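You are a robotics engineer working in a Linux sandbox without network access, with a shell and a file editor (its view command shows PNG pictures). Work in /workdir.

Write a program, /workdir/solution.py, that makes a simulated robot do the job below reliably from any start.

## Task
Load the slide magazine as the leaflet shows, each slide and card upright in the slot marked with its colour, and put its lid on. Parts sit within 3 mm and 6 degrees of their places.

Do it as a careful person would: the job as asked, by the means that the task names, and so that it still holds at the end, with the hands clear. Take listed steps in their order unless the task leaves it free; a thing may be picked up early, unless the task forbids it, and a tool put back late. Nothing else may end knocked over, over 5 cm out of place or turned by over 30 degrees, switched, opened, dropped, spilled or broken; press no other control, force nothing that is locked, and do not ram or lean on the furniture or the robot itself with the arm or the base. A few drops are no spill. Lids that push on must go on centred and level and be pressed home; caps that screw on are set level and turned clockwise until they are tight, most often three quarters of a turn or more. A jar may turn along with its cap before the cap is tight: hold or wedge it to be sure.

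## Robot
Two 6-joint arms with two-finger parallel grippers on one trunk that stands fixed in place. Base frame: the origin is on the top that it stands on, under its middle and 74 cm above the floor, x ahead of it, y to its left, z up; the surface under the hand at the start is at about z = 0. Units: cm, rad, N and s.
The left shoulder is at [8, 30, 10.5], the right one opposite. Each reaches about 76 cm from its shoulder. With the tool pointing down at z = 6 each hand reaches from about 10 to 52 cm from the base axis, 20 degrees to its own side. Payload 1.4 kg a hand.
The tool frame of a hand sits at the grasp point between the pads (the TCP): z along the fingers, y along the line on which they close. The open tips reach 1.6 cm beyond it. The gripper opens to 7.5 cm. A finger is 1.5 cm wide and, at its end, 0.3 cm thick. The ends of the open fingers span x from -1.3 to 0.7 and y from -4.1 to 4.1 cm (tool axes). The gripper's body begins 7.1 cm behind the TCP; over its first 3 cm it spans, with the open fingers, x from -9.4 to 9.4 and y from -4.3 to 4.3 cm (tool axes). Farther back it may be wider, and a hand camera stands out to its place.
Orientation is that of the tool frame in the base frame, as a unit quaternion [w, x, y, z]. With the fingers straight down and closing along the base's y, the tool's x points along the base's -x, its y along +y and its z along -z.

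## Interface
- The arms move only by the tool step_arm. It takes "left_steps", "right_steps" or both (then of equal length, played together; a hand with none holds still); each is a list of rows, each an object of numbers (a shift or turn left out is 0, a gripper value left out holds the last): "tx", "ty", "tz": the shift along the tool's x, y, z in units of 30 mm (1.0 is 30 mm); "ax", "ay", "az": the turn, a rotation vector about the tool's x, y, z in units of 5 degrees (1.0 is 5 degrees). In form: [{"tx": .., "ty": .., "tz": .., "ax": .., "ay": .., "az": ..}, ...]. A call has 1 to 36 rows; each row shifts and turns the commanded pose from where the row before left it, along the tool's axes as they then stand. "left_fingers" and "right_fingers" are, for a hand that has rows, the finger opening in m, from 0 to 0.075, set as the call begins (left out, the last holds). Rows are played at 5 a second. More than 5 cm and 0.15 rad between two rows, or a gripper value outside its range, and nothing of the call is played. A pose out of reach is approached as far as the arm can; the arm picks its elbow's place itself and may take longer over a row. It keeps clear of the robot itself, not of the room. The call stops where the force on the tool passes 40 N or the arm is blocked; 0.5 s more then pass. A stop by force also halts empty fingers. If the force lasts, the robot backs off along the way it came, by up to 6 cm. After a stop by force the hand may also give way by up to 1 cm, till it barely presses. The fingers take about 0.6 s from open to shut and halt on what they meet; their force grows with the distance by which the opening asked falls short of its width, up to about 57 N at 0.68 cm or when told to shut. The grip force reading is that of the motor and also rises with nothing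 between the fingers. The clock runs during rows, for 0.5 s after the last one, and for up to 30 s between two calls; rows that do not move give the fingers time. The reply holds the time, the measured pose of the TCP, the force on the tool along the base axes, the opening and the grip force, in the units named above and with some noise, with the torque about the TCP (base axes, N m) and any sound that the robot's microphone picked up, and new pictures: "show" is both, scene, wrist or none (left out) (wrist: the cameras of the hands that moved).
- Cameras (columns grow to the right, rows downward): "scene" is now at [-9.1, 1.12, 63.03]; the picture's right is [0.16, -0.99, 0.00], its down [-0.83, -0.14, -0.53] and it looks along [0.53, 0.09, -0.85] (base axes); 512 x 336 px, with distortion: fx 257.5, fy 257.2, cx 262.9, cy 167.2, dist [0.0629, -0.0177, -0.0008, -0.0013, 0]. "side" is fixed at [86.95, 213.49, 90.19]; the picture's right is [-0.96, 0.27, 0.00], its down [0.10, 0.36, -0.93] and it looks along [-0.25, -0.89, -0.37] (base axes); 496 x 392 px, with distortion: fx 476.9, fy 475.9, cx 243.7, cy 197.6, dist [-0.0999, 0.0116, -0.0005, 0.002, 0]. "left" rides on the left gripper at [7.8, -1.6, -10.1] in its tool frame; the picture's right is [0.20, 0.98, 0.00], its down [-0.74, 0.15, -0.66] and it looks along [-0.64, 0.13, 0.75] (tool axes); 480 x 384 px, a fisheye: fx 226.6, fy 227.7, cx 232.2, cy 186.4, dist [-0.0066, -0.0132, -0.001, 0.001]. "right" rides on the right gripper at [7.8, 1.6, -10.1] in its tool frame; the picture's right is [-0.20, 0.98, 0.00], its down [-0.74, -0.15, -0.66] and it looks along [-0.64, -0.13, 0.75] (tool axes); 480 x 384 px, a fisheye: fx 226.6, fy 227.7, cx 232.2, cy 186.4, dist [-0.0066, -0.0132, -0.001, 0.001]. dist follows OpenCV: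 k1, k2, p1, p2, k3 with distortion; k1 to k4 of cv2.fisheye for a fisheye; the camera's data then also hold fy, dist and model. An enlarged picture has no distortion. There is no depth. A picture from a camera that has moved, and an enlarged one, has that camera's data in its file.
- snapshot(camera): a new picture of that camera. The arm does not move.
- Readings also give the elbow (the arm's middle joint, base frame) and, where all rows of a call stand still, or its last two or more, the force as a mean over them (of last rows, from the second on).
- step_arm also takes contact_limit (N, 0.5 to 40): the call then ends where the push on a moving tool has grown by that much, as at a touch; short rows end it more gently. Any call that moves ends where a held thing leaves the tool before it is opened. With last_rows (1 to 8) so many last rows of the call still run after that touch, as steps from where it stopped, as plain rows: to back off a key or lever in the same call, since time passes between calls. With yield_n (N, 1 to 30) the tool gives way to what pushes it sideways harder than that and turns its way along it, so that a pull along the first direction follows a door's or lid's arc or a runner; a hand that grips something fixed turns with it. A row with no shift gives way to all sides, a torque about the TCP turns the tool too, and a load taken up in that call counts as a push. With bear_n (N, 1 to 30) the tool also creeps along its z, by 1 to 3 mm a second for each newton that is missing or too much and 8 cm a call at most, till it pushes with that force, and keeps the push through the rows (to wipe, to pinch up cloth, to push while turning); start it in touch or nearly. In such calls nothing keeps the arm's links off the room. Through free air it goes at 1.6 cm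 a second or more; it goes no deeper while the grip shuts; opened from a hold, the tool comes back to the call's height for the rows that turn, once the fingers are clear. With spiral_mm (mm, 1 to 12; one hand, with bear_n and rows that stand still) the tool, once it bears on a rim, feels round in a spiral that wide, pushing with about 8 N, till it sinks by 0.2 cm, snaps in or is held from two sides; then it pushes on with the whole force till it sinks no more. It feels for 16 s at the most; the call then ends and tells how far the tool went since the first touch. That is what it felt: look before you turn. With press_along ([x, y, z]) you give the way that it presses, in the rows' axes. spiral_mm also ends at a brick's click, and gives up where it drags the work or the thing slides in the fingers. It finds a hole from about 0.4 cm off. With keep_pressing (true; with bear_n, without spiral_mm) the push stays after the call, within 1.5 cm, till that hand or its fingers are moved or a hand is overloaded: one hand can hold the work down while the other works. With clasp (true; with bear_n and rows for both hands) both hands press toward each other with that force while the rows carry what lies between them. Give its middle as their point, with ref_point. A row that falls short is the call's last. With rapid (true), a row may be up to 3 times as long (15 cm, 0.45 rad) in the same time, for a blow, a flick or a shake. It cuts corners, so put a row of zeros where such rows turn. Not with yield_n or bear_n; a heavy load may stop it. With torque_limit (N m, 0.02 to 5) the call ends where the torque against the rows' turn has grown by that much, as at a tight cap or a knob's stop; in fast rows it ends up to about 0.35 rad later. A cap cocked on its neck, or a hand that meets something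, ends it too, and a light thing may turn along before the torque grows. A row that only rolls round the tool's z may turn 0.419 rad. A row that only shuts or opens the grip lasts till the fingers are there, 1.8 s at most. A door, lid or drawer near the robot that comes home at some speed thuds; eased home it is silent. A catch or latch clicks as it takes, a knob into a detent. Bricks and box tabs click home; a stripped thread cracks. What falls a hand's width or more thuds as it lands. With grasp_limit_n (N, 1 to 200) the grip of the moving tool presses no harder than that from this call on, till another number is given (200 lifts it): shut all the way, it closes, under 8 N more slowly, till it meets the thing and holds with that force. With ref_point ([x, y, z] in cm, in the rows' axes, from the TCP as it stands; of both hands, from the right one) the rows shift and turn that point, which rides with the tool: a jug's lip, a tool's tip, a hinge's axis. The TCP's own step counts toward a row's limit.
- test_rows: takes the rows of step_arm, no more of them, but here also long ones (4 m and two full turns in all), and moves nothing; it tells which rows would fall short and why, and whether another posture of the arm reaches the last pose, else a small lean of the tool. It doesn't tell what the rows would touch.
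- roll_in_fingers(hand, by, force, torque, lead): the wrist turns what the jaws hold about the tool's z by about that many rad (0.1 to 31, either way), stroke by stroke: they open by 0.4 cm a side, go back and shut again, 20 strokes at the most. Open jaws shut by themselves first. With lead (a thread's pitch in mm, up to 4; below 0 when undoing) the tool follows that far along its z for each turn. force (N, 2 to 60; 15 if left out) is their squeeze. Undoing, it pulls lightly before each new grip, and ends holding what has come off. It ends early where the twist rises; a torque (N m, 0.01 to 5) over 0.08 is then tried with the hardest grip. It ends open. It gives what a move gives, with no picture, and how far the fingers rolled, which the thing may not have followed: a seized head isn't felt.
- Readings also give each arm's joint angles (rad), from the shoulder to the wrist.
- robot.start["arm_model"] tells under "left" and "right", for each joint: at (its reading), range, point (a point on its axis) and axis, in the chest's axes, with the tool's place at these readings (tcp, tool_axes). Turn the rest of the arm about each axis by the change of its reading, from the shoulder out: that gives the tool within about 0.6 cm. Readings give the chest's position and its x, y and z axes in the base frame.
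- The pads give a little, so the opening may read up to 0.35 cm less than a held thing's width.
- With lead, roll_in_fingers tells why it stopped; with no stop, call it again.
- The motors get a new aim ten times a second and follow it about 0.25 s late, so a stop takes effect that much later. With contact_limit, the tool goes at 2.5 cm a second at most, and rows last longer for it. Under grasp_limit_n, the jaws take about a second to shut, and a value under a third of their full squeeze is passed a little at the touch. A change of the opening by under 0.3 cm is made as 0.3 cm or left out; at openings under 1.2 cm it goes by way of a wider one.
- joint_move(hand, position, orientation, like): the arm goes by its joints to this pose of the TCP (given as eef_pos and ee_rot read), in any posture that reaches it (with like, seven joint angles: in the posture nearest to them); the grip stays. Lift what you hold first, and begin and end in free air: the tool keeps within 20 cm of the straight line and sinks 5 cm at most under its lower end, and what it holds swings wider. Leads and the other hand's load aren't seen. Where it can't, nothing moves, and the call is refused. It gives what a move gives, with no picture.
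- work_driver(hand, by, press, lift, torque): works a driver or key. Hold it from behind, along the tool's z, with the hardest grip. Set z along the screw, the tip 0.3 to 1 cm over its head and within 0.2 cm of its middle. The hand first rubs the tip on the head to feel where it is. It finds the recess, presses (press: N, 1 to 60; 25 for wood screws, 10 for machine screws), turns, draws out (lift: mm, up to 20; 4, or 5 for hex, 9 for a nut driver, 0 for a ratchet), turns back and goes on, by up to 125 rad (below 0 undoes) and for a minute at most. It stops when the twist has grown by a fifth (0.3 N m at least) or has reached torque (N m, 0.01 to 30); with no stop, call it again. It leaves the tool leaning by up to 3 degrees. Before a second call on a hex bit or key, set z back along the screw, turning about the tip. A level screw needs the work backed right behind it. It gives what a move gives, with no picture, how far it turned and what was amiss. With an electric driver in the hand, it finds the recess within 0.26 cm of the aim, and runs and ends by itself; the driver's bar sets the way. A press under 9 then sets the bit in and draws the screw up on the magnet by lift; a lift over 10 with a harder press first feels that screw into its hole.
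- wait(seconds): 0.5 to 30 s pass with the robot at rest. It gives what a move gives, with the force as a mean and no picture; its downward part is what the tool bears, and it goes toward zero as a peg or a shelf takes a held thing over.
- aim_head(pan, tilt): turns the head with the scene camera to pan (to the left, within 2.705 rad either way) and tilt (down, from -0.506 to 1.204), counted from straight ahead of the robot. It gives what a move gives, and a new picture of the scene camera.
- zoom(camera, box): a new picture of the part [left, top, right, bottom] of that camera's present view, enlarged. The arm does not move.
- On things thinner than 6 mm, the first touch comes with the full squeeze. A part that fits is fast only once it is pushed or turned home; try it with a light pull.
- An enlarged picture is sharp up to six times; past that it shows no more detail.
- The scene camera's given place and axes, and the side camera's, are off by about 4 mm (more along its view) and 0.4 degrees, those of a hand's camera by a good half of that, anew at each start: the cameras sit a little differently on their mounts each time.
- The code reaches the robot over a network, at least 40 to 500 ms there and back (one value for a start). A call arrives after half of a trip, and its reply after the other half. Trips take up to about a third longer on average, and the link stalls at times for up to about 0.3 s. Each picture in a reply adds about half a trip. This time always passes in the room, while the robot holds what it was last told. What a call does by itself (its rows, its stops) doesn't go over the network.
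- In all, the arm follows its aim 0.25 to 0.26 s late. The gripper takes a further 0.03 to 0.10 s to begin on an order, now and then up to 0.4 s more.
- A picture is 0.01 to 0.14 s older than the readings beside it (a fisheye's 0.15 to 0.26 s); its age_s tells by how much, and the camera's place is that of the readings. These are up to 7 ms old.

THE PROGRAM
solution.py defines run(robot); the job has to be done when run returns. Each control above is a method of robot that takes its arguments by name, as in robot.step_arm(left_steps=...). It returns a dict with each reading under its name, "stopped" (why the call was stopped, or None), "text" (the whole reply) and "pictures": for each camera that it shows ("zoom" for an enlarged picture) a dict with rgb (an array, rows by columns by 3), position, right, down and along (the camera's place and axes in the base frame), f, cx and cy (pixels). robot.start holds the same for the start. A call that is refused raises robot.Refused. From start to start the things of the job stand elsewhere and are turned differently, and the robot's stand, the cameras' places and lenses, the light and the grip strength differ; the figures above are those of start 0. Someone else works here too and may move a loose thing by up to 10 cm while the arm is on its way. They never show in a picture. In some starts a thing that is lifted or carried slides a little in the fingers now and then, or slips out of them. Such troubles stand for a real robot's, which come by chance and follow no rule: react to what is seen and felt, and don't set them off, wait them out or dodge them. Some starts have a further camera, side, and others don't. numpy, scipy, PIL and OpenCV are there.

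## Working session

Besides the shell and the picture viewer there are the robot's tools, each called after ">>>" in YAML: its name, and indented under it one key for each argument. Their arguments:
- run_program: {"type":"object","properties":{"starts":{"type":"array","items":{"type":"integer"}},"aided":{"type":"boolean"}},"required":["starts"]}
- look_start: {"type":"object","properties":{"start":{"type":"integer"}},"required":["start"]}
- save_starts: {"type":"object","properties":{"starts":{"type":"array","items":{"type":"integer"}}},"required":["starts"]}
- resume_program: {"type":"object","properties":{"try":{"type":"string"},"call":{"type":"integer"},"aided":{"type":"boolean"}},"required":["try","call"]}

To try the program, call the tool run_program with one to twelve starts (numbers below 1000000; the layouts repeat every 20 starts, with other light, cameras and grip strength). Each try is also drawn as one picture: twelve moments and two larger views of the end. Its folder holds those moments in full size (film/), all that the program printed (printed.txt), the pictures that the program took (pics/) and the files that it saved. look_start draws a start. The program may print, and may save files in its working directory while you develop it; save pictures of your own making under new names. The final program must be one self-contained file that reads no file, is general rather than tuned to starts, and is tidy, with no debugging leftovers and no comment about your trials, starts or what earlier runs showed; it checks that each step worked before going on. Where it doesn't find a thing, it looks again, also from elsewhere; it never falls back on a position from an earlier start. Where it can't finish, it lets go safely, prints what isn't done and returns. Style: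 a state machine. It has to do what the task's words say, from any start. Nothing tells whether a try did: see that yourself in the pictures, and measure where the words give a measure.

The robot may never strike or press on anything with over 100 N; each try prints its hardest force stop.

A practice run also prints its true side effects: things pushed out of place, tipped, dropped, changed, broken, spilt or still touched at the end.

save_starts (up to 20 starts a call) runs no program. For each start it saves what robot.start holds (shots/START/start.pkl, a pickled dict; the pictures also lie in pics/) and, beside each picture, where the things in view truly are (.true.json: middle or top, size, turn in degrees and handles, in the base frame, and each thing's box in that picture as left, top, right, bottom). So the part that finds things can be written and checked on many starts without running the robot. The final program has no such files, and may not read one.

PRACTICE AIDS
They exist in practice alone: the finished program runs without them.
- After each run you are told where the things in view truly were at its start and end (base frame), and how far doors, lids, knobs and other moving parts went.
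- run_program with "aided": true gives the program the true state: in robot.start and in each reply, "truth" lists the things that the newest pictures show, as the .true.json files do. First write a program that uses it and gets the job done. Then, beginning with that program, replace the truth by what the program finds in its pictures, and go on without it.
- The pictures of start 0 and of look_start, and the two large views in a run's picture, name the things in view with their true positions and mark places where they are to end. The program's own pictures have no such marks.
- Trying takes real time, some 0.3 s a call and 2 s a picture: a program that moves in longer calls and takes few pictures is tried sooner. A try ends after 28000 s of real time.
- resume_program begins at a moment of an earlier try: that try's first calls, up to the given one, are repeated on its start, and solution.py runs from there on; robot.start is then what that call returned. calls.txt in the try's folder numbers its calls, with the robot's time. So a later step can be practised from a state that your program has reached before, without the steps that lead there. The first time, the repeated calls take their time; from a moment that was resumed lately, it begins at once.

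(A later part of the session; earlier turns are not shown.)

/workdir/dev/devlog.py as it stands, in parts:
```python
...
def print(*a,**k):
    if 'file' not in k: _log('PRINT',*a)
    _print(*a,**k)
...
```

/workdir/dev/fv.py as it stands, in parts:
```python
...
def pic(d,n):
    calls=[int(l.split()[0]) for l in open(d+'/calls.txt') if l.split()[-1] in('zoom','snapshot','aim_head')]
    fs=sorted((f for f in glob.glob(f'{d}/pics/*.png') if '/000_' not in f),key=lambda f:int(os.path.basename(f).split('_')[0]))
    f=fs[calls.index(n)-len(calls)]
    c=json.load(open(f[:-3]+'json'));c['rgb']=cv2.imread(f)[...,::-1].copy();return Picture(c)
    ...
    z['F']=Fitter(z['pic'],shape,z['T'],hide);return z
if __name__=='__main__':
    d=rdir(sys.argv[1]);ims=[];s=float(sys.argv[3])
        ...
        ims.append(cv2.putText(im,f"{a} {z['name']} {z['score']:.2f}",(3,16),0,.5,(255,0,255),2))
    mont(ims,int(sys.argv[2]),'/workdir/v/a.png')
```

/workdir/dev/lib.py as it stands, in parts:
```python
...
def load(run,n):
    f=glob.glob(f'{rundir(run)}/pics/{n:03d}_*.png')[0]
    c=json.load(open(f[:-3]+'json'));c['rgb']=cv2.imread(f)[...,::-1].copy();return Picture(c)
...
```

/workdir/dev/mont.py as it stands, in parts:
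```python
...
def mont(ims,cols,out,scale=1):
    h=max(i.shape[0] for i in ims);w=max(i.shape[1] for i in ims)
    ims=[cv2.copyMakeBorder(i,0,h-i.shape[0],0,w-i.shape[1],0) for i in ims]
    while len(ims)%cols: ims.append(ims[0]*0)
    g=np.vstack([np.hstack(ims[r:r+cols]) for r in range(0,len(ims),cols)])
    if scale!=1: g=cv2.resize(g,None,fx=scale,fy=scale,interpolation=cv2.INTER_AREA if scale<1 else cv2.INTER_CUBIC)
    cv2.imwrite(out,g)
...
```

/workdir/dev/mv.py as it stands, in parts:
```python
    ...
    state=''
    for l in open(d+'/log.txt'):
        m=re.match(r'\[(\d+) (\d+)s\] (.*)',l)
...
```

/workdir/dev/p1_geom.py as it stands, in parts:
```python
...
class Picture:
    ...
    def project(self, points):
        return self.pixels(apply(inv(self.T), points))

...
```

```bash
cd /workdir/dev; cat p1_geom.py p3_fit.py
```

```text
# ---------------------------------------------------------------- poses and cameras

UP = np.array([0.0, 0.0, 1.0])


def turn(vector):
    return Rotation.from_rotvec(vector).as_matrix()


def turn_of(R):
    return Rotation.from_matrix(R).as_rotvec()


def pose(R=np.eye(3), p=(0, 0, 0)):
    T = np.eye(4)
    T[:3, :3], T[:3, 3] = R, p
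    return T


def shift(x=0.0, y=0.0, z=0.0):
    return pose(p=(x, y, z))


def flat(x, y, yaw, z=0.0):
    return pose(turn([0, 0, yaw]), (x, y, z))


def twist(v):
    return pose(turn(v[3:]), v[:3])


def untwist(T):
    return np.r_[T[:3, 3], turn_of(T[:3, :3])]


def inv(T):
    return pose(T[:3, :3].T, -T[:3, :3].T @ T[:3, 3])


def apply(T, points):
    return np.asarray(points, float) @ T[:3, :3].T + T[:3, 3]


def heading(T):
    return float(np.arctan2(T[1, 0] - T[0, 1], T[0, 0] + T[1, 1]))


def levelled(T, z=0.0):
    return flat(T[0, 3], T[1, 3], heading(T), z)


def apart(A, B):
    """Distance (cm) and angle (rad) between two poses."""
    return np.linalg.norm(A[:3, 3] - B[:3, 3]), np.linalg.norm(turn_of(A[:3, :3].T @ B[:3, :3]))


def between(A, B, share):
    return A @ twist(share * untwist(inv(A) @ B))


def wrap(angle, period=2 * np.pi):
    return (angle + period / 2) % period - period / 2


def grid(*axes):
    return np.stack(np.meshgrid(*axes, indexing="ij"), -1).reshape(-1, len(axes))


HALF_TURN, QUARTER_TURN = flat(0, 0, np.pi), flat(0, 0, np.pi / 2)


class Picture:
    """A picture with its lens; T is the camera's pose as the robot reads it."""

    def __init__(self, data):
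        self.rgb = np.asarray(data["rgb"])
        self.height, self.width = self.rgb.shape[:2]
        axes = np.c_[data["right"], data["down"], data["along"]]
        self.T = pose(Rotation.from_matrix(axes).as_matrix(), data["position"])
        self.f = np.array([data["f"], data.get("fy", data["f"])], float)
        self.c = np.array([data["cx"], data["cy"]], float)
        self.model, self.k = data.get("model"), data.get("dist")
        self.blurs = {}

    def pixels(self, X):
        """Pixels of points that are given in the camera's frame."""
        xy, z = X[..., :2], X[..., 2:]
        if self.model == "fisheye":
            r = np.maximum(np.linalg.norm(xy, axis=-1, keepdims=True), 1e-9)
            t = np.arctan2(r, z)
            xy = xy / r * t * (1 + sum(k * t ** (2 * i + 2) for i, k in enumerate(self.k)))
        else:
            xy = xy / np.maximum(z, 1e-3)
            if self.model == "radial":
                r2 = np.minimum((xy ** 2).sum(-1, keepdims=True), 2.5)
                xy = xy * (1 + self.k[0] * r2 + self.k[1] * r2 ** 2)
        return xy * self.f + self.c

    def project(self, points):
        return self.pixels(apply(inv(self.T), points))

    def rays(self, uv):
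        """Directions, in the camera's frame, through these pixels."""
        want = (np.asarray(uv, float) - self.c) / self.f
        xy = want.copy()
        for _ in range(8):
            r2 = (xy ** 2).sum(-1, keepdims=True)
            xy = want / (1 + self.k[0] * r2 + self.k[1] * r2 ** 2) if self.model else want
        if self.model == "fisheye":
            t = np.maximum(np.linalg.norm(xy, axis=-1, keepdims=True), 1e-9)
            return np.concatenate([xy / t * np.sin(t), np.cos(t)], -1)
        return np.concatenate([xy, np.ones_like(xy[..., :1])], -1)

    def frame(self, X, margin=0.02):
        """The box whose enlargement shows these points, which are given in the camera's frame."""
        slopes, size = np.clip(X[:, :2] / np.maximum(X[:, 2:], 1), -1.6, 1.6), [self.width, self.height] * 2
        want = np.r_[slopes.min(0) - margin, slopes.max(0) + margin]
        aim = want.copy()
        for _ in range(8):
            x, y = (aim[:2] + aim[2:]) / 2
            sides = self.pixels(np.array([[aim[0], y, 1], [x, aim[1], 1], [aim[2], y, 1], [x, aim[3], 1]]))
            box = np.clip(sides[range(4), [0, 1, 0, 1]], [0, 0, 24, 24], np.subtract(size, [24, 24, 0, 0]))
            got = self.rays(grid(box[::2], box[1::2]))
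            got = got[:, :2] / np.maximum(got[:, 2:], 0.2)
            aim += 0.6 * (want - np.r_[got.min(0), got.max(0)])
        box[2:] = np.maximum(box[2:], box[:2] + 24)
        return [int(v) for v in box.round()]

    def inside(self, uv, margin=1.0):
        return ((uv >= margin) & (uv <= np.array([self.width, self.height]) - 1 - margin)).all(-1)

    def cast(self):
        """The light's colour and strength, going by the yellow table top."""
        rgb = self.rgb[::6, ::6].reshape(-1, 3) / 255
        top = (rgb[:, 1] > 0.75 * rgb[:, 0]) & (rgb[:, 2] < 0.8 * rgb[:, 1]) & (rgb[:, 1] > 0.4)
        return np.median(rgb[top], axis=0) / TOP if top.sum() > 50 else np.ones(3)

    @cached_property
    def softness(self):
        """How many times wider its edges are than those of a sharp picture."""
        grey = self.rgb.mean(2, dtype=np.float32)
        fine, coarse = (cv2.dilate(np.hypot(*np.gradient(cv2.GaussianBlur(grey, (0, 0), blur))), np.ones((5, 5))) + 1e-3
                        for blur in (0.7, 2.5))
        return float(np.clip(3.1 * np.median((coarse / fine)[coarse >= np.percentile(coarse, 92)]), 1, 1.8))

    def sample(self, uv, blur=0.7):
        """Colours (0..1) at these pixels."""
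        if blur not in self.blurs:
            self.blurs[blur] = cv2.GaussianBlur(self.rgb.astype(np.float32) / 255, (0, 0), blur)
        count = uv.size // 2
        at = np.zeros((count // 1024 + 1, 1024, 2), np.float32)
        at.reshape(-1, 2)[:count] = np.clip(uv.reshape(-1, 2), -9, 9999)
        out = cv2.remap(self.blurs[blur], at, None, cv2.INTER_LINEAR, borderMode=cv2.BORDER_REPLICATE)
        return out.reshape(-1, 3)[:count].reshape(uv.shape[:-1] + (3,))


class Box:
    """A box about the origin of T, with half sizes, and its colour where that is known."""

    def __init__(self, T, half, colour=None):
        self.T, self.half, self.colour = T, np.asarray(half, float), colour

    @classmethod
    def spanning(cls, low, high, colour=None):
        low, high = np.array(low, float), np.array(high, float)
        return cls(shift(*(low + high) / 2), np.abs(high - low) / 2, colour)

    def at(self, T):
        return Box(T @ self.T, self.half, self.colour)

    def grown(self, by):
        return Box(self.T, self.half + by, self.colour)

    def corners(self):
        return apply(self.T, grid([-1, 1], [-1, 1], [-1, 1]) * self.half)

    def distance(self, points):
        d = np.abs((points - self.T[:3, 3]) @ self.T[:3, :3]) - self.half
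        return np.linalg.norm(np.maximum(d, 0), axis=-1) + np.minimum(d.max(-1), 0)

    def depth(self, points):
        """Where the rays from the origin through these points enter the box, as shares of the way to them."""
        eye, d = inv(self.T)[:3, 3], points @ self.T[:3, :3]
        d = np.where(np.abs(d) < 1e-9, 1e-9, d)
        t0, t1 = (-self.half - eye) / d, (self.half - eye) / d
        enter, leave = np.minimum(t0, t1).max(-1), np.maximum(t0, t1).min(-1)
        return np.where((leave > enter) & (enter > 0), enter, np.inf)


def seen(points, boxes):
    """Whether points can be seen from the origin, past these boxes."""
    return np.all([np.ones(len(points), bool)] + [box.depth(points) > 1 for box in boxes], axis=0)

# ---------------------------------------------------------------- fitting a shape to a picture

class Shape:
    """What a thing looks like: short pieces of its edges, spots of known colour, and its solid boxes."""

    def __init__(self, boxes=(), ground=None):
        self.edges, self.spots, self.boxes, self.ground = np.zeros((0, 13)), np.zeros((0, 9)), list(boxes), ground

    def line(self, a, b, weight=1.0, piece=0.7, across=(0, 0, 0), step=(0, 0, 0)):
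        """An edge; step is the change of colour when it is crossed along across, where that is known."""
        a, b = np.array(a, float), np.array(b, float)
        n = max(1, round(np.linalg.norm(b - a) / piece))
        rows = [np.r_[a + (b - a) * (i + 0.5) / n, (b - a) * 0.4 / n, across, step, weight] for i in range(n)]
        self.edges = np.vstack([self.edges, rows])

    def outline(self, box, weight=1.0, piece=0.7, axes=(0, 1, 2)):
        corners = box.corners()
        for axis in axes:
            bit = 4 >> axis
            for i in range(8):
                if not i & bit:
                    self.line(corners[i], corners[i | bit], weight, piece)

    def sticker(self, x0, x1, y0, y1, z, step):
        """The rim of a flat coloured patch that faces up."""
        for a, b, across in (((x0, y0), (x1, y0), (0, 1)), ((x0, y1), (x1, y1), (0, -1)),
                             ((x0, y0), (x0, y1), (1, 0)), ((x1, y0), (x1, y1), (-1, 0))):
            self.line((*a, z), (*b, z), min(1.0, 2 * np.linalg.norm(step)), 0.75, (*across, 0), step)

    def paint(self, points, colour, facing=(0, 0, 0)):
        self.spots = np.vstack([self.spots, np.c_[points, np.tile(np.r_[colour, facing], (len(points), 1))]])

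    @staticmethod
    def agreement(got, spots):
        """For each row of colours, how well its pattern agrees with that of the spots, up to 1."""
        if len(spots) < 6:
            return np.zeros(len(got))
        want = hue_space(spots[:, 3:6])
        want, got = want - want.mean(0), got - got.mean(1, keepdims=True)
        return (got * want).sum((1, 2)) / np.sqrt(((got ** 2).sum((1, 2)) + 1e-3) * (want ** 2).sum() + 1e-9)

    def corners(self):
        return np.vstack([box.corners() for box in self.boxes])

    def filling(self):
        """Small balls (x, y, z, radius) over the first box."""
        box = self.boxes[0]
        points = grid(*[np.linspace(-h, h, 1 + int(np.ceil(h))) if h > 0.5 else [0] for h in box.half])
        return np.c_[apply(box.T, points), np.full(len(points), 0.2)]

    def add(self, other, T):
        """Takes in the edges and boxes of another shape."""
        edges = other.edges.copy()
        edges[:, :3] = apply(T, edges[:, :3])
        edges[:, 3:6], edges[:, 6:9] = edges[:, 3:6] @ T[:3, :3].T, edges[:, 6:9] @ T[:3, :3].T
        self.edges = np.vstack([self.edges, edges])
        self.boxes += [box.at(T) for box in other.boxes]


class PlainShape(Shape):
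    """A shape of one colour."""

    @staticmethod
    def agreement(got, spots):
        """For each row of colours, how nearly each face has an even shade of the spots' colour, up to 1."""
        total = np.zeros(len(got))
        for facing in np.unique(spots[:, 6:], axis=0):
            face, want = got[:, (spots[:, 6:] == facing).all(1)], hue_space(spots[0, 3:6])
            middle = np.median(face, axis=1, keepdims=True)
            size = np.linalg.norm(middle, axis=2) + 1e-3
            uneven = ((face - middle) ** 2).sum(2) / (0.2 * size + 0.04) ** 2
            unlike = (np.linalg.norm(np.cross(middle, want), axis=2) / size / np.linalg.norm(want) / 0.6) ** 2
            total += (1 / (1 + uneven) / (1 + unlike)).sum(1)
        return (total + 1.5) / (len(spots) + 3)


class Match:
    """A shape's pose T in the camera's frame, with the share of its edges that were seen there."""

    def __init__(self, T, score=0.0, colour=0.0, merit=-1.0, information=None, pull=None):
        self.T, self.score, self.colour, self.merit = T, score, colour, merit
        self.information, self.pull = information, pull


class Fitter:
    """Finds a shape in a picture, near the pose T (camera's frame); other boxes, in that frame, hide parts of it."""

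    def __init__(self, picture, shape, T, hiding=()):
        self.picture, self.shape, self.T, self.hiding = picture, shape, T, list(hiding)
        self.edges = shape.edges if shape.ground is None else self.shaded()

    def shaded(self):
        """The edges, each with the step between the colours of the boxes, or the ground, on its two sides."""
        e, R, boxes = self.shape.edges.copy(), self.T[:3, :3], self.shape.boxes
        X = apply(self.T, e[:, :3])
        across = np.cross(X, e[:, 3:6] @ R.T)
        across /= np.linalg.norm(across, axis=1, keepdims=True) + 1e-9
        colours = np.array([box.colour for box in boxes] + [self.shape.ground])
        before, after = (colours[np.argmin([box.at(self.T).depth(X + side * across) for box in boxes]
                                           + [np.full(len(X), 9.0)], axis=0)] for side in (-0.06, 0.06))
        size = np.linalg.norm(after - before, axis=1)
        e[:, 6:9], e[:, 9:12] = across @ R, (after - before) * (size[:, None] > 0.35)
        e[:, 12] *= np.where(size > 0, 1.5, 0.4)
        return e

    def visible(self, T, points):
        X = apply(T, points)
        boxes = [box.at(T).grown(-0.02) for box in self.shape.boxes] + self.hiding
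        return (X[:, 2] > 1) & self.picture.inside(self.picture.pixels(X), 3) & seen(X, boxes)

    def moves(self, T, points):
        """Pixels of the points, and how they move with a small twist of the shape."""
        uv = self.picture.pixels(apply(T, points))
        steps = np.eye(6) * 1e-3
        return uv, np.stack([self.picture.pixels(apply(T @ twist(s), points)) - uv for s in steps], -1) * 1e3

    def pieces(self, T):
        """The edges in view, their pixel spans and their pixel normals."""
        e = self.edges
        e = e[self.visible(T, np.vstack([e[:, :3] + e[:, 3:6], e[:, :3] - e[:, 3:6]])).reshape(2, -1).all(0)]
        uv = self.picture.pixels(apply(T, e[:, :3]))
        span = self.picture.pixels(apply(T, e[:, :3] + e[:, 3:6])) - uv
        length = np.linalg.norm(span, axis=1, keepdims=True)
        normal = span[:, ::-1] * [1, -1] / np.maximum(length, 1e-6)
        across = self.picture.pixels(apply(T, e[:, :3] + 0.01 * e[:, 6:9])) - uv
        normal *= np.where((across * normal).sum(1, keepdims=True) < 0, -1, 1)
        X, along = apply(T, e[:, :3]), e[:, 3:6] @ T[:3, :3].T
        facing = np.linalg.norm(np.cross(X, along), axis=1) / np.linalg.norm(X, axis=1) / np.linalg.norm(along, axis=1)
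        e[:, 12] *= np.minimum(1, 1.5 * facing)
        keep = length[:, 0] > 0.2
        return e[keep], span[keep], normal[keep]

    @staticmethod
    def strength(change, step):
        """How much a change of colour over a pixel is like the edge's own, from 0 to 1."""
        size = np.linalg.norm(step, axis=-1)
        g = np.where(size > 0, np.maximum((change * step).sum(-1), 0) / (size + 1e-9), np.linalg.norm(change, axis=-1))
        return g ** 2 / (g ** 2 + (0.028 + 0.025 * size) ** 2), g

    def landings(self, T, twists, points):
        """The pixels of the points for each twist of the shape."""
        X = points @ np.swapaxes(T[:3, :3] @ turn(twists[:, 3:]), 1, 2) + apply(T, twists[:, :3])[:, None]
        return self.picture.pixels(X)

    def likeness(self, T, twists, spots, blur):
        """For each twist of the shape, how well the spots' colours agree with the picture."""
        at = self.landings(T, twists, spots[:, :3])
        return self.shape.agreement(hue_space(self.picture.sample(at, 1.0 if spots[:, 6:].any() else blur)), spots)

    def spots(self, T):
        """The spots in view, but for those on faces that are seen edge on."""
        spots = self.shape.spots[self.visible(T, self.shape.spots[:, :3])]
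        back = inv(T)[:3, 3] - spots[:, :3]
        return spots[(back * spots[:, 6:]).sum(1) >= 0.07 * np.linalg.norm(back, axis=1) * spots[:, 6:].any(1)]

    def search(self, spread, keep, tries):
        """The best few poses within the spread (a covariance of twists), looked for from coarse to fine."""
        random = np.random.default_rng(0)
        values, axes = np.linalg.eigh(spread)
        root = axes * np.sqrt(np.maximum(values, 0))
        (e, _, normal), spots = self.pieces(self.T), self.spots(self.T)
        if len(e) < 6:
            return []

        def merit(units, blur):
            at = self.landings(self.T, units @ root.T, e[:, :3])
            change = self.picture.sample(at + normal * blur, blur) - self.picture.sample(at - normal * blur, blur)
            return (self.strength(change * 0.3, e[:, 9:12])[0] @ e[:, 12] / e[:, 12].sum()
                    + self.likeness(self.T, units @ root.T, spots, blur) - 0.004 * (units ** 2).sum(1))

        J = self.moves(self.T, e[:, :3])[1].reshape(-1, 6) @ root
        gains, ways = np.linalg.eigh(J.T @ J / len(e))
        gains, blurs = np.sqrt(np.maximum(gains, 1e-9)), [1.0, 1.0, 1.5]
        while np.maximum(1, 3 * gains / blurs[-1]).prod() > tries:
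            blurs.append(1.5 * blurs[-1])
        units = random.normal(size=(tries, 6)) * 1.4
        scores, found = np.concatenate([merit(part, blurs[-1]) for part in np.array_split(units, 8)]), []
        for _ in range(3 * keep):
            best = units[np.argmax(scores)]
            scores[np.linalg.norm((units - best) @ ways * gains, axis=1) < 3 * blurs[-1]] = -9
            for blur in [blurs[-1]] + blurs[::-1]:
                near = best + random.normal(size=(90, 6)) * np.minimum(1.2 * blur / gains, 0.5) @ ways.T
                near[0] = best
                values = merit(near, blur)
                best = near[np.argmax(values)]
            found.append((values.max(), self.T @ twist(root @ best)))
        return [T for _, T in sorted(found, key=lambda pair: -pair[0])[:keep]]

    def offsets(self, T, window):
        """For each edge in view: the offset (px) to the likeliest edge of the picture, its strength and its lever."""
        e, span, normal = self.pieces(T)
        uv, J = self.moves(T, e[:, :3])
        d = np.arange(-2.5 * window - 1.5, 2.5 * window + 1.6, 0.5)
        at = (uv[:, None, None] + d[:, None, None] * normal[:, None, None]
              + np.linspace(-1, 1, 7)[:, None] * span[:, None, None])
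        profile = self.picture.sample(at).mean(2)
        power, g = self.strength((profile[:, 2:] - profile[:, :-2]) * self.picture.softness, e[:, None, 9:12])
        d = d[2:-2]
        low, mid, high = g[:, :-2], g[:, 1:-1], g[:, 2:]
        merit = np.where((mid >= low) & (mid > high), power[:, 1:-1] * np.exp(-0.5 * (d / window) ** 2), 0)
        rows, best = np.arange(len(e)), merit.argmax(1)
        fine = 0.25 * (high - low)[rows, best] / np.maximum((2 * mid - low - high)[rows, best], 1e-6)
        power = np.where(merit[rows, best] > 0, power[rows, best + 1], 0)
        return d[best] + np.clip(fine, -0.25, 0.25), power, e[:, 12], np.einsum("ni,nij->nj", normal, J)

    def refine(self, T, spread, windows=(4, 3, 2, 1.5, 1.2, 1, 1)):
        """Draws the edges onto those of the picture, from T on."""
        prior = np.linalg.inv(spread + np.eye(6) * 1e-9)
        for window in windows:
            if len(self.pieces(T)[0]) < 6:
                return Match(T)
            d, power, weight, J = self.offsets(T, window)
            away = untwist(inv(self.T) @ T)
            step = np.zeros(6)
            for _ in range(4):
                w = weight * power / (1 + ((d - J @ step) / (0.6 * window)) ** 2) ** 2
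                information = J.T @ (J * w[:, None])
                step = np.linalg.solve(information + prior, J.T @ (w * d) - prior @ away)
            T = T @ twist(step)
        d -= J @ step
        score = weight @ (power * np.exp(-0.5 * (d / self.picture.softness) ** 2)) / weight.sum()
        colour = self.likeness(T, np.zeros((1, 6)), self.spots(T), 0.7)[0]
        shown = min(1.0, weight.sum() / max(self.pieces(self.T)[0][:, 12].sum(), 1))
        return Match(T, score, colour, (score + colour) * (0.7 + 0.3 * shown), information, J.T @ (w * d))

    def find(self, spread, keep=3, tries=2400):
        matches = [self.refine(T, spread) for T in [self.T] + self.search(spread, keep, tries)]
        return max(matches, key=lambda m: m.merit)


def sweep(picture, eye, shape, vacant, keep, margin):
    """The likeliest few vacant places of a shape on the table, by its colours and those of the bare top round it."""
    (x, y, z), t = np.abs(shape.boxes[0].corners()).max(0) + [margin, margin, 0], np.linspace(-1, 1, 7)
    spots = shape.spots[::1 + len(shape.spots) // 90, :6]
    if margin:
        ring = np.vstack([grid(x * t, [-y, y], [z / 2]), grid([-x, x], y * t, [z / 2])])
        spots = np.vstack([spots, np.c_[ring, np.tile(TOP, (len(ring), 1))]])
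    xs, ys, pad = np.arange(-35.0, 121), np.arange(-100.0, 101), 30
    levels = {z: hue_space(picture.sample(picture.pixels(apply(inv(eye), grid(xs, ys, [z]))), 1.0))
              .reshape(len(xs), len(ys), 3) for z in set(spots[:, 2])}
    want = hue_space(spots[:, 3:]).astype(np.float32)
    want -= want.mean(0)
    yaws, scores = np.arange(48) * np.pi / 24, []
    for yaw in yaws:
        cells = apply(flat(pad, pad, yaw), spots[:, :3]).round().astype(int)
        got = np.stack([levels[z][i:i - 2 * pad, j:j - 2 * pad] for (i, j, _), z in zip(cells, spots[:, 2])])
        got -= got.mean(0)
        scores.append(np.einsum("nxyc,nc->xy", got, want) / (np.einsum("nxyc,nxyc->xy", got, got) + (want ** 2).sum()))
    xs, ys = xs[pad:-pad], ys[pad:-pad]
    scores = np.ravel(np.reshape(scores, (len(yaws), -1)) * vacant(grid(xs, ys, [2.0])))
    places, found = grid(yaws, xs, ys), []
    for _ in range(keep):
        yaw, x, y = places[scores.argmax()]
        found.append(flat(x, y, yaw))
        scores[(np.hypot(*(places[:, 1:] - (x, y)).T) < 8) & (np.abs(wrap(places[:, 0] - yaw, np.pi)) < 0.6)] = -1
    return found


def hue_space(rgb):
    """Colours in terms that count hue for more than brightness."""
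    return rgb @ np.array([[0.35, 1.0, 0.6], [0.35, -1.0, 0.6], [0.35, 0.0, -1.2]], np.float32)


def spread_of(cm, degrees):
    """A covariance of twists from the standard deviations along and about the axes."""
    return np.diag(np.r_[np.broadcast_to(cm, 3), np.radians(np.broadcast_to(degrees, 3))] ** 2)


def carried(spread, T):
    """The spread of twists in one frame, as twists of the frame that lies at T in it."""
    R, (x, y, z) = T[:3, :3], T[:3, 3]
    A = np.block([[R.T, R.T @ np.array([[0, z, -y], [-z, 0, x], [y, -x, 0]])], [np.zeros((3, 3)), R.T]])
    return A @ spread @ A.T
```

```bash
cd /workdir/dev; cat lib.py | head -40; cat > drops.py <<'E'
"""the first search picture after each practice drop"""
from fv import *
import re
def drops(d):
    out=[];L=open(d+'/log.txt').read().split('\n');sc=sorted(int(os.path.basename(f)[:4]) for f in glob.glob(d+'/scans/*.npz'))
    ns=[(int(m[1]),m[2]) for l in L if (m:=re.match(r'\[(\d+) \d+s\] DROP (\w+)',l))]
    for (n,name),(n2,_) in zip(ns,ns[1:]+[(10**9,0)]):
        k=[s for s in sc if n<s<min(n2,n+14)]
        F=[l for l in L if (m:=re.match(r'\[(\d+) \d+s\] FOUND',l)) and n<int(m[1])<=n2]
        if not k or not F: continue
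        z=dict(np.load(f'{d}/scans/{k[0]:04d}.npz'));z['n']=k[0];z['name']=name;z['ok']='True' in F[0].split('[')[1];z['t']=eval(F[0].split('truth ')[1]);z['d']=d
        out.append(z)
    return out
if __name__=='__main__':
    ims=[]
    for d in sorted(glob.glob(f'/workdir/runs/{int(sys.argv[1]):03d}_start*')):
        for z in drops(d):
            if z['ok']: continue
            p=pic(d,z['n']);im=p.rgb[...,::-1].copy();uv=p.project(np.array(z['t'][0]));cv2.circle(im,tuple(int(v) for v in uv),45,(255,0,255),1)
            ims.append(cv2.putText(im,f"{d[-3:]} {z['n']} {z['name']} {z['t'][0][2]} {z['t'][2]}",(3,16),0,.5,(255,0,255),2))
    mont(ims,4,'/workdir/v/a.png',.75);print(len(ims))
E
python3 drops.py 33
```

```text
import os,glob,json,pickle,sys,time
D0=os.path.dirname(os.path.abspath(__file__)) if '__file__' in globals() else '/workdir/dev'
for _f in sorted(glob.glob('/workdir/dev/p[0-9]*.py')): exec(compile(open(_f).read(),_f,'exec'))
from mont import mont
from truth import truth,start
def rundir(run): return glob.glob(f'/workdir/runs/{run:03d}_*')[0]
def load(run,n):
    f=glob.glob(f'{rundir(run)}/pics/{n:03d}_*.png')[0]
    c=json.load(open(f[:-3]+'json'));c['rgb']=cv2.imread(f)[...,::-1].copy();return Picture(c)
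def draw(F,T,s=2,im=None,col=(0,255,0)):
    if im is None: im=cv2.resize(F.picture.rgb[...,::-1],None,fx=s,fy=s,interpolation=cv2.INTER_CUBIC)
    e,span,n=F.pieces(T);uv=F.picture.pixels(apply(T,e[:,:3]))
    for a,b in zip(uv-span*.7,uv+span*.7):
        cv2.line(im,tuple(np.round(((a+.5)*s-.5)*16).astype(int).tolist()),tuple(np.round(((b+.5)*s-.5)*16).astype(int).tolist()),col,1,cv2.LINE_AA,4)
    return im
MARKS='brown grey pink green purple orange card black teal red white blue yellow card'.split()
def vec(T): return np.round(np.r_[T[:3,3],np.degrees(turn_of(T[:3,:3]))],2)
np.set_printoptions(suppress=True,linewidth=170)
17
```

View /workdir/v/a.png

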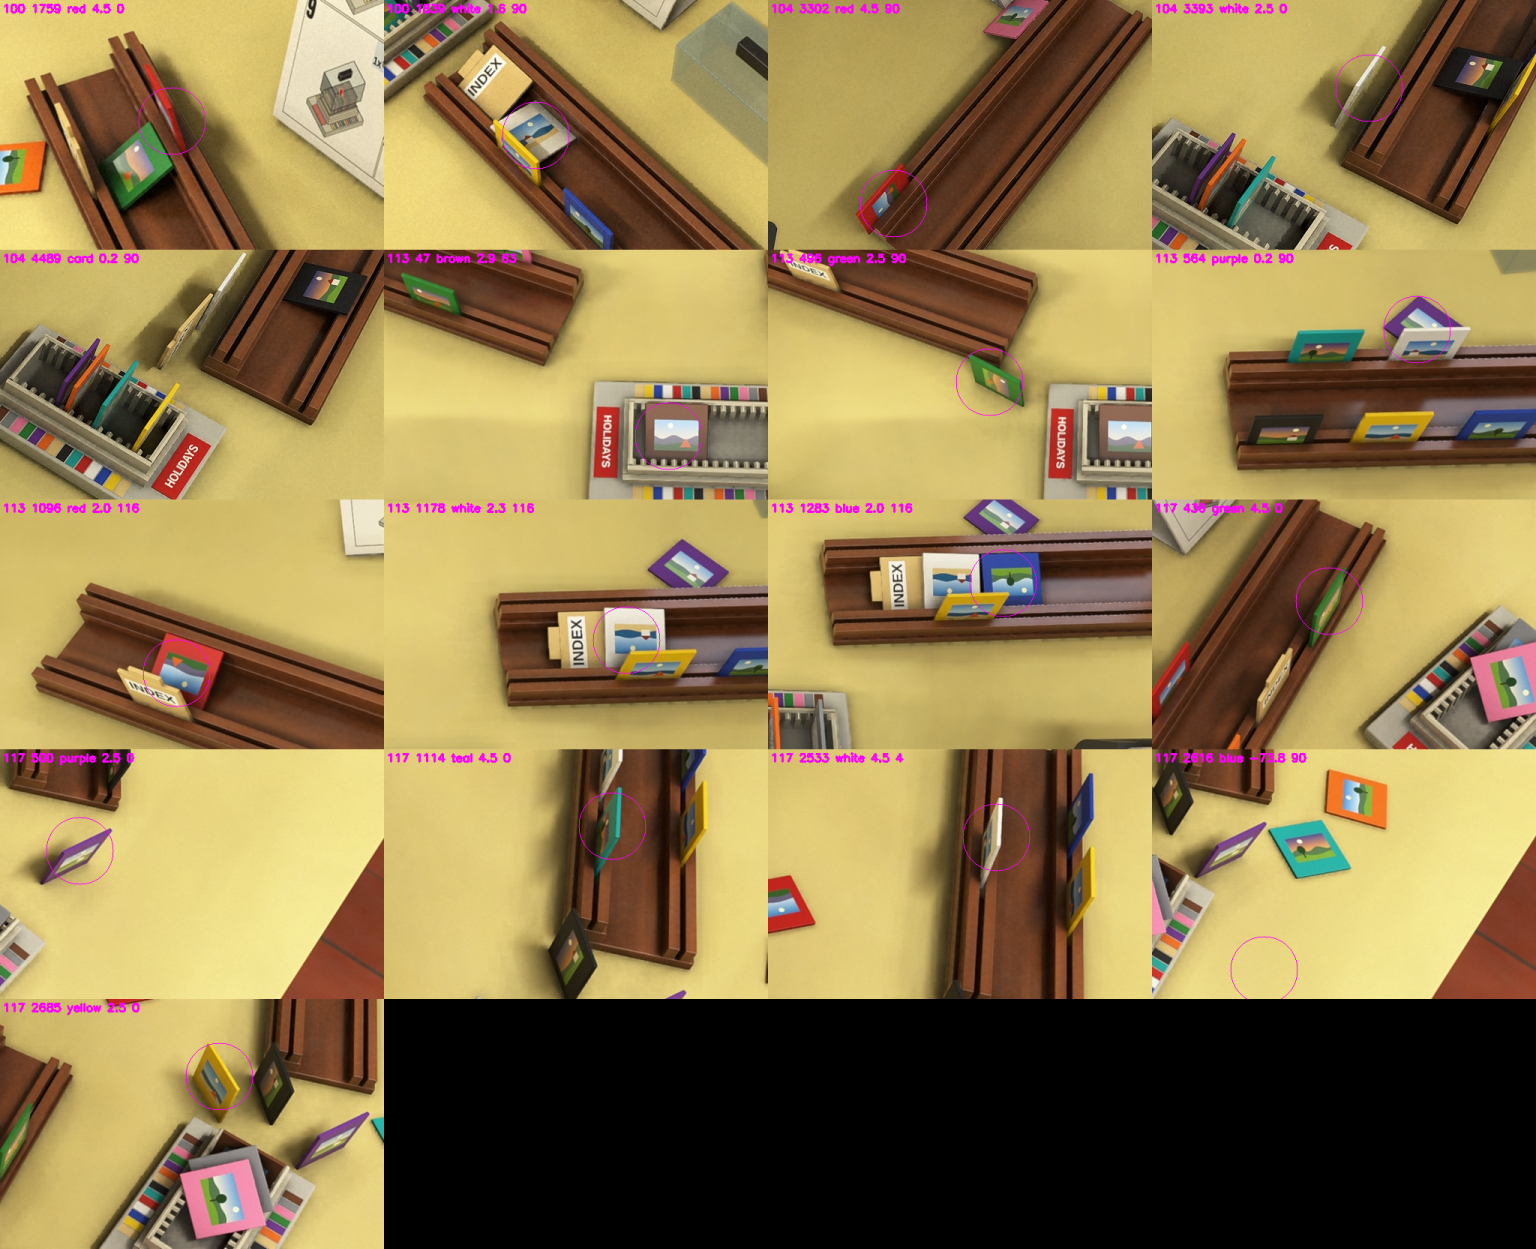

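```bash
cd /workdir/dev; cat p6_arm.py p5_belief.py
```

```text
# ---------------------------------------------------------------- an arm

FRICTION_LAG = np.array([[-6, -16, -19, -13, -11, -9], [6, 14, 12, 11, 13, 10]]) / 1000
STICK_SLIP = np.array([2.0, 3.0, 3.5, 2.5, 2.5, 2.5]) / 1000
STIFFNESS = np.array([80, 85, 82, 15, 10, 10.0])
SWING, SHOULDER = np.eye(6)[:2]
ROW_UNITS = np.r_[[3.0] * 3, [np.radians(5)] * 3]
ARM_ERRORS = np.diag(np.r_[[0.025, 0.025, 0.025, 0.04, 0.03, 0.03], [0.3] * 3, [0.008] * 3, [3e-4, 3e-4, 1e-3],
                           [0.001, 0.001]] ** 2)
WOBBLE = np.diag(np.array([0.0015, 0.0012, 0.0012, 0.002, 0.002, 0.002]) ** 2)


class Trouble(Exception):
    """A step didn't work."""


class Arm:
    """Moves one arm along joint paths, making up for its friction and for the errors of its readings."""

    def __init__(self, robot, hand, belief):
        self.robot, self.hand, self.belief = robot, hand, belief
        self.chain, self.wide = Chain(robot.start, hand), Picture(robot.start["pictures"][hand])
        self.keys = [(hand, "errors"), (hand, "wobble"), (hand, "fingers")]
        for key, spread in zip(self.keys, (ARM_ERRORS, WOBBLE, spread_of(0.25, 0.3))):
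            belief.renew(key, spread)
        self.lag, self.way, self.held = FRICTION_LAG.copy(), np.zeros(6), None
        self.take(robot.start)
        self.aim, self.in_step, self.tuned = self.read, False, False

    @property
    def doubt(self):
        """About how far off its camera may be, in cm and in degrees."""
        return 0.5 if self.tuned else 2.5

    def find_fingers(self):
        """Learns from a picture at rest how the camera sits on the hand."""
        self.take(self.robot.wait(seconds=1))
        self.wide = Picture(self.robot.snapshot(camera=self.hand)["pictures"][self.hand])
        self.chain.camera = inv(self.chain.forward(self.read)) @ self.wide.T
        sight = self.keys, lambda: inv(self.lens)
        T, _, spread = self.belief.expect(*sight)
        match = Fitter(self.wide, fingers_shape(self.opening), T).find(spread)
        if match.score > 0.5:
            self.belief.learn(*sight, match)

    def take(self, reply):
        self.reply, self.opening = reply, reply[self.hand + "_opening"]
        q = np.array(reply[self.hand + "_joint angles"])[JOINTS]
        off = reply[self.hand + "_eef_pos"] - self.chain.forward(q)[:3, 3]
        self.read = q + np.linalg.pinv(self.chain.jacobian(q)[:3], 0.05) @ off

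    def offsets(self, q):
        """True less read joint angles: fixed errors, sag under the arm's weight, and play in the gears."""
        errors = self.belief[self.keys[0]]
        *joints, (tcp, _) = self.chain.frames(q)
        out = np.zeros(np.shape(q)) + errors[:6] + self.belief[self.keys[1]]
        for j, (p, _) in enumerate(joints):
            out[..., j + 1] += errors[12 + j] * (np.linalg.norm((tcp - p)[..., :2], axis=-1) - (30, 30, 8)[j])
        out[..., [0, 4]] += (errors[15:] - [0.0025, 0.0014]) * self.way[[0, 4]]
        return out

    @property
    def mount(self):
        """The true tool frame, in the one that the chain gives."""
        return self.chain.camera @ twist(self.belief[self.keys[0]][6:12]) @ inv(self.lens)

    @property
    def lens(self):
        """The camera in the true tool frame."""
        return twist(self.belief[self.keys[2]]) @ self.chain.camera

    @property
    def q(self):
        return self.read + self.offsets(self.read)

    @property
    def T(self):
        return self.chain.forward(self.q) @ self.mount

    @property
    def eye(self):
        return self.T @ self.lens

    def solve(self, T):
        """True joint angles for these poses of the tool, and their room to the limits."""
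        q, room = self.chain.inverse(T @ inv(self.mount))
        return q, np.where(room > -0.3, self.room(q), room)

    def room(self, q):
        return self.chain.room(q - self.offsets(q))

    def raised(self, T, least, most):
        """The pose T raised by most, or by as much as the arm can reach."""
        heights = np.arange(max(most, least + 0.1), least, -0.5)
        room = self.solve(np.array([shift(0, 0, height) @ T for height in heights]))[1]
        return shift(0, 0, heights[room > 0.07].max(initial=least)) @ T

    def line(self, *poses, step=0.5):
        """The joint path along straight lines from where the tool is through these poses."""
        out = [self.T]
        for T in poses:
            A, (cm, rad) = out[-1], apart(out[-1], T)
            out += [between(A, T, s) for s in np.linspace(0, 1, 2 + int(max(cm, 25 * rad) / step))[1:]]
        return self.solve(np.array(out))[0]

    def sync(self):
        """Sets the commanded pose, which a stop leaves unknown, to where the arm is."""
        self.aim = np.clip(self.read, self.chain.limits[:, 0] + 0.03, self.chain.limits[:, 1] - 0.03)
        T = self.chain.forward(self.aim)
        quaternion = np.roll(Rotation.from_matrix(T[:3, :3]).as_quat(), 1)
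        self.take(self.robot.joint_move(hand=self.hand, position=T[:3, 3].tolist(), orientation=quaternion.tolist()))
        self.belief.renew(self.keys[1], WOBBLE)
        self.in_step = True

    def rows(self, path, speed):
        """Commanded joint angles, row by row, along a path of true ones."""
        path = np.where(np.ptp(path, axis=0) > 1e-6, path - self.offsets(path), self.read)
        poses = self.chain.forward(path)
        steps = np.array([apart(A, B) for A, B in zip(poses, poses[1:])]) * [1, 27]
        along = np.r_[0, np.cumsum(np.maximum(steps.max(1), 25 * np.abs(np.diff(path, axis=0)).max(1)) + 1e-9)]
        count = int(np.ceil(along[-1] / speed))
        if count > 2:
            paces = np.minimum(1, (np.minimum(np.arange(count + 2), np.arange(count + 2)[::-1]) + 1) / 2.6)
        else:
            paces = np.ones(count)
        at = np.cumsum(paces) / paces.sum() * along[-1]
        wanted = np.stack([np.interp(at, along, path[:, j]) for j in range(6)], 1)
        lag, last, aims = self.aim - self.read, self.read, []
        lag = np.where(np.abs(wanted - last).max(0) < 0.001, np.clip(lag, *0.5 * self.lag), lag)
        for q in wanted:
            change = np.where(np.abs(q - last) < 0.001, 0, q - last)
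            lag = np.where(change > 0, np.maximum(lag, self.lag[1]), lag)
            lag = np.where(change < 0, np.minimum(lag, self.lag[0]), lag)
            lag = np.where(np.abs(q - self.read) > 0.012, np.clip(lag, *self.lag), lag)
            self.way, last = np.clip(self.way + change / 0.003, -1, 1), last + change
            aims.append(last + lag)
        return aims + aims[-1:] * 2

    def play(self, wanted, **options):
        """Sends the rows that take the commanded pose through these joint angles."""
        aims = [self.aim]
        for aim in np.clip(wanted, self.chain.limits[:, 0] + 0.005, self.chain.limits[:, 1] - 0.005):
            cm, rad = apart(self.chain.forward(aims[-1]), self.chain.forward(aim))
            aims += list(np.linspace(aims[-1], aim, 2 + int(max(cm / 4.2, rad / 0.13)))[1:])
        aims = aims[1:]
        for first in range(0, len(aims), 36):
            poses = self.chain.forward(np.array([self.aim, *aims[first:first + 36]]))
            rows = [dict(zip(("tx", "ty", "tz", "ax", "ay", "az"), (untwist(inv(A) @ B) / ROW_UNITS).tolist()))
                    for A, B in zip(poses, poses[1:])]
            self.take(self.robot.step_arm(**{self.hand + "_steps": rows}, **options))
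            self.aim = aims[first:first + 36][-1]
            if self.reply["stopped"]:
                self.aim, self.in_step = self.read, False
                raise Trouble(f"the {self.hand} arm was stopped: {self.reply['stopped']}")

    def follow(self, path, speed=3.0, opening=None, **options):
        """Follows a path of true joint angles at speed cm a row."""
        before = self.read
        if opening is not None:
            options[self.hand + "_fingers"] = opening / 100
        self.play(self.rows(path, speed), **options)
        if np.abs(self.aim - self.read).max() > 0.1:
            self.in_step = False
            raise Trouble(f"the {self.hand} arm is held up")
        moved = self.read - before
        self.belief.renew(self.keys[1], WOBBLE, keep=0.97 * np.exp(-np.abs(moved).max() / 0.4))
        for side, sign in enumerate((-1, 1)):
            surprise = np.clip(self.aim - self.read - self.lag[side], -0.004, 0.004)
            self.lag[side] += 0.3 * surprise * (sign * moved > 0.02) * (self.way == sign)

    def go(self, *poses, speed=1.0, **options):
        self.follow(self.line(*poses), speed, **options)

    def nudge(self, T, point, speed=0.5, **options):
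        """Moves toward the pose T with as few joints as will do, for each one that breaks loose adds an error."""
        q = self.q
        J = self.chain.jacobian(q)
        J[:3] += np.cross(J[3:].T, apply(self.T, point) - self.chain.forward(q)[:3, 3]).T
        J /= np.array([0.08, 0.08, 0.2, 0.02, 0.02, 0.025])[:, None]
        want, choices = J @ (self.solve(T)[0] - q), []
        for used in grid(*[[0, 1]] * 6)[1:]:
            change = np.linalg.lstsq(J * used, want, rcond=None)[0]
            cost = ((J @ change - want) ** 2).sum() + ((J * used * STICK_SLIP) ** 2).sum()
            choices.append((cost + 9 * (self.chain.room(self.read + change) < 0.02), change))
        self.follow(np.linspace(q, q + min(choices, key=lambda o: o[0])[1], 4), speed, **options)

    def lever(self, q, point):
        """How far a point of the tool is from the shoulder, seen from above."""
        return np.hypot(*(apply(self.chain.forward(q) @ self.mount, point) - self.chain.frames(q)[0][0])[:2])

    def dip(self, point, down):
        """Lowers a point of the tool by the shoulder alone: friction holds the other joints, so it keeps its course."""
        self.follow(np.linspace(self.q, self.q + SHOULDER * down / self.lever(self.q, point), 4), 0.3)

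    def stalled(self):
        """Whether the shoulder trails its command by more than friction makes it."""
        return self.aim[1] - self.read[1] > 0.033

    def push(self, force):
        """Bears down with the fingertips, by commanding each joint as far on as it gives under that force."""
        J, tool = self.chain.jacobian(self.read), self.chain.forward(self.read)[:3, 2]
        give = -force * (J[:3] + np.cross(J[3:].T, TIP * tool).T)[2] / 100 / STIFFNESS
        self.play([*np.linspace(self.aim, self.read + give, 4)[1:], self.read + give])
        self.belief.renew(self.keys[1], 4 * WOBBLE)

    def miss(self, T, point):
        """How far the tool is from the pose T, in cm at a point of it; height and tilt count for less."""
        away = turn_of(self.T[:3, :3] @ T[:3, :3].T)
        return np.linalg.norm(np.r_[(apply(self.T, point) - apply(T, point)) * [1, 1, 0.35], 2.5 * away])

    def settle(self, T, point, within, tries=5):
        for _ in range(tries):
            if self.miss(T, point) > within:
                self.nudge(T, point)

    def grip(self, opening, rows=3, **options):
        self.play([self.aim] * rows, **{self.hand + "_fingers": opening / 100}, **options)

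    def let_go(self, opening):
        self.held = None
        self.grip(min(opening, 7.5))

    def faces(self, T):
        """Whether the place T lies well within the view of the hand's camera."""
        x, y, z = (inv(self.eye) @ T)[:3, 3]
        return np.hypot(x / 1.4, y) < z

    def picture(self, points=None):
        """A picture of the hand's camera: enlarged to show these points, or else the whole view."""
        if points is None:
            picture = Picture(self.robot.snapshot(camera=self.hand)["pictures"][self.hand])
        else:
            box = self.wide.frame(apply(inv(self.eye), points))
            picture = Picture(self.robot.zoom(camera=self.hand, box=box)["pictures"]["zoom"])
        read = self.chain.inverse(picture.T @ inv(self.chain.camera))[0]
        if np.abs(read - self.read).max() < 0.05:
            self.read = read
        return picture

    def boxes(self):
        """What of the hand may hide things from its camera."""
        T, gap = self.T, self.opening / 2
        boxes = [Box.spanning((x, side * gap * (gap > 0.3), z), (0.75, side * (gap + thick), -7)) for side in (-1, 1)
                 for x, thick, z in ((-0.6, 0.3, 1.5), (-1.4, 0.5, 0.3), (-2.6, 0.8, -1.3), (-4.5, 1.5, -3.2))]
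        return [box.at(T) for box in boxes + [Box.spanning((-9.4, -4.3, -11), (1.4, 4.3, -6.6))]]

    def balls(self, q, opening=None):
        """Centres and radii of the balls that fill the arm: with what it holds, or else at the given opening."""
        hand = self.chain.hand_balls(self.opening if opening is None else opening)
        if self.held and opening is None:
            filling = self.held.shape.filling()
            hand = np.vstack([hand, np.c_[apply(self.held.local, filling[:, :3]), filling[:, 3]]])
        return self.chain.balls(q, np.c_[apply(self.mount, hand[:, :3]), hand[:, 3]])


class Head:
    """The scene camera."""

    keys, doubt = ["head"], 0.4

    def __init__(self, robot, belief):
        self.robot, self.belief = robot, belief
        self.wide = Picture(robot.start["pictures"]["scene"])
        belief.renew("head", spread_of([0.4, 0.4, 0.7], 0.4))

    @property
    def eye(self):
        return self.wide.T @ twist(self.belief["head"])

    def aim(self, pan, tilt):
        reply = self.robot.aim_head(pan=float(np.clip(pan, -2.6, 2.6)), tilt=float(np.clip(tilt, 0, 1.2)))
        self.wide = Picture(reply["pictures"]["scene"])
        self.belief.loosen("head", spread_of(0.02, 0.05))

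    def faces(self, T):
        """It can turn to any place below it."""
        return T[2, 3] < self.eye[2, 3]

    def picture(self, points=None):
        """The whole view as the head turned, or one enlarged to show these points; it turns to them if it has to."""
        if points is None:
            return self.wide
        if not self.wide.inside(self.wide.project(points), 8).all():
            x, y, z = points.mean(0) - self.eye[:3, 3]
            self.aim(np.arctan2(y, x), np.arctan2(-z, np.hypot(x, y)))
        box = self.wide.frame(apply(inv(self.eye), points))
        return Picture(self.robot.zoom(camera="scene", box=box)["pictures"]["zoom"])

# ---------------------------------------------------------------- what is known

FIT_NOISE = spread_of(0.025, 0.2)


class Belief:
    """One Kalman filter for the errors of the arms, the cameras and the things' poses."""

    def __init__(self):
        self.mean, self.cov, self.rows = np.zeros(0), np.zeros((0, 0)), {}

    def __getitem__(self, key):
        return self.mean[self.rows[key]]

    def renew(self, key, spread, keep=0.0):
        """Forgets all but a share of what is known under this key."""
        if key not in self.rows:
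            self.rows[key] = np.arange(len(spread)) + len(self.mean)
            self.mean, self.cov = np.pad(self.mean, (0, len(spread))), np.pad(self.cov, (0, len(spread)))
        rows = self.rows[key]
        self.mean[rows] *= keep
        self.cov[rows] *= keep
        self.cov[:, rows] *= keep
        self.loosen(key, (1 - keep ** 2) * spread)

    def loosen(self, key, spread):
        self.cov[np.ix_(self.rows[key], self.rows[key])] += spread

    def expect(self, keys, predict):
        """A predicted pose, how it turns on each error, and its spread."""
        T, H = predict(), np.zeros((6, len(self.mean)))
        for row in np.concatenate([self.rows[key] for key in keys]):
            self.mean[row] += 1e-4
            H[:, row] = untwist(inv(T) @ predict()) / 1e-4
            self.mean[row] -= 1e-4
        return T, H, H @ self.cov @ H.T + FIT_NOISE

    def learn(self, keys, predict, match):
        soften, before = np.linalg.inv(np.eye(6) + match.information @ FIT_NOISE), self.mean
        information, pull = soften @ match.information, soften @ match.pull
        for _ in range(3):
            T, H, _ = self.expect(keys, predict)
            away = untwist(inv(match.T) @ T) + H @ (before - self.mean)
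            gain = self.cov @ H.T @ np.linalg.inv(np.eye(6) + information @ H @ self.cov @ H.T)
            self.mean = before + gain @ (pull - information @ away)
        self.cov -= gain @ information @ H @ self.cov
        self.cov = (self.cov + self.cov.T) / 2


class Thing:
    """A thing on the table or in a hand; its pose is kept in the frame of its holder."""

    def __init__(self, belief, name, shape, T, spread, holder=None):
        self.belief, self.name, self.shape = belief, name, shape
        self.put(T, spread, holder)

    def put(self, T, spread, holder=None):
        self.base, self.holder = T, holder
        self.belief.renew(self, spread)

    @property
    def local(self):
        return self.base @ twist(self.belief[self])

    @property
    def T(self):
        return self.holder.T @ self.local if self.holder else self.local

    @property
    def keys(self):
        return [self] + (self.holder.keys if self.holder else [])

    def own(self, spread):
        """A spread along the base's axes, as one along its own."""
        return carried(spread, pose(self.T[:3, :3]))

    def boxes(self):
        T = self.T
        return [box.at(T) for box in self.shape.boxes]
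```

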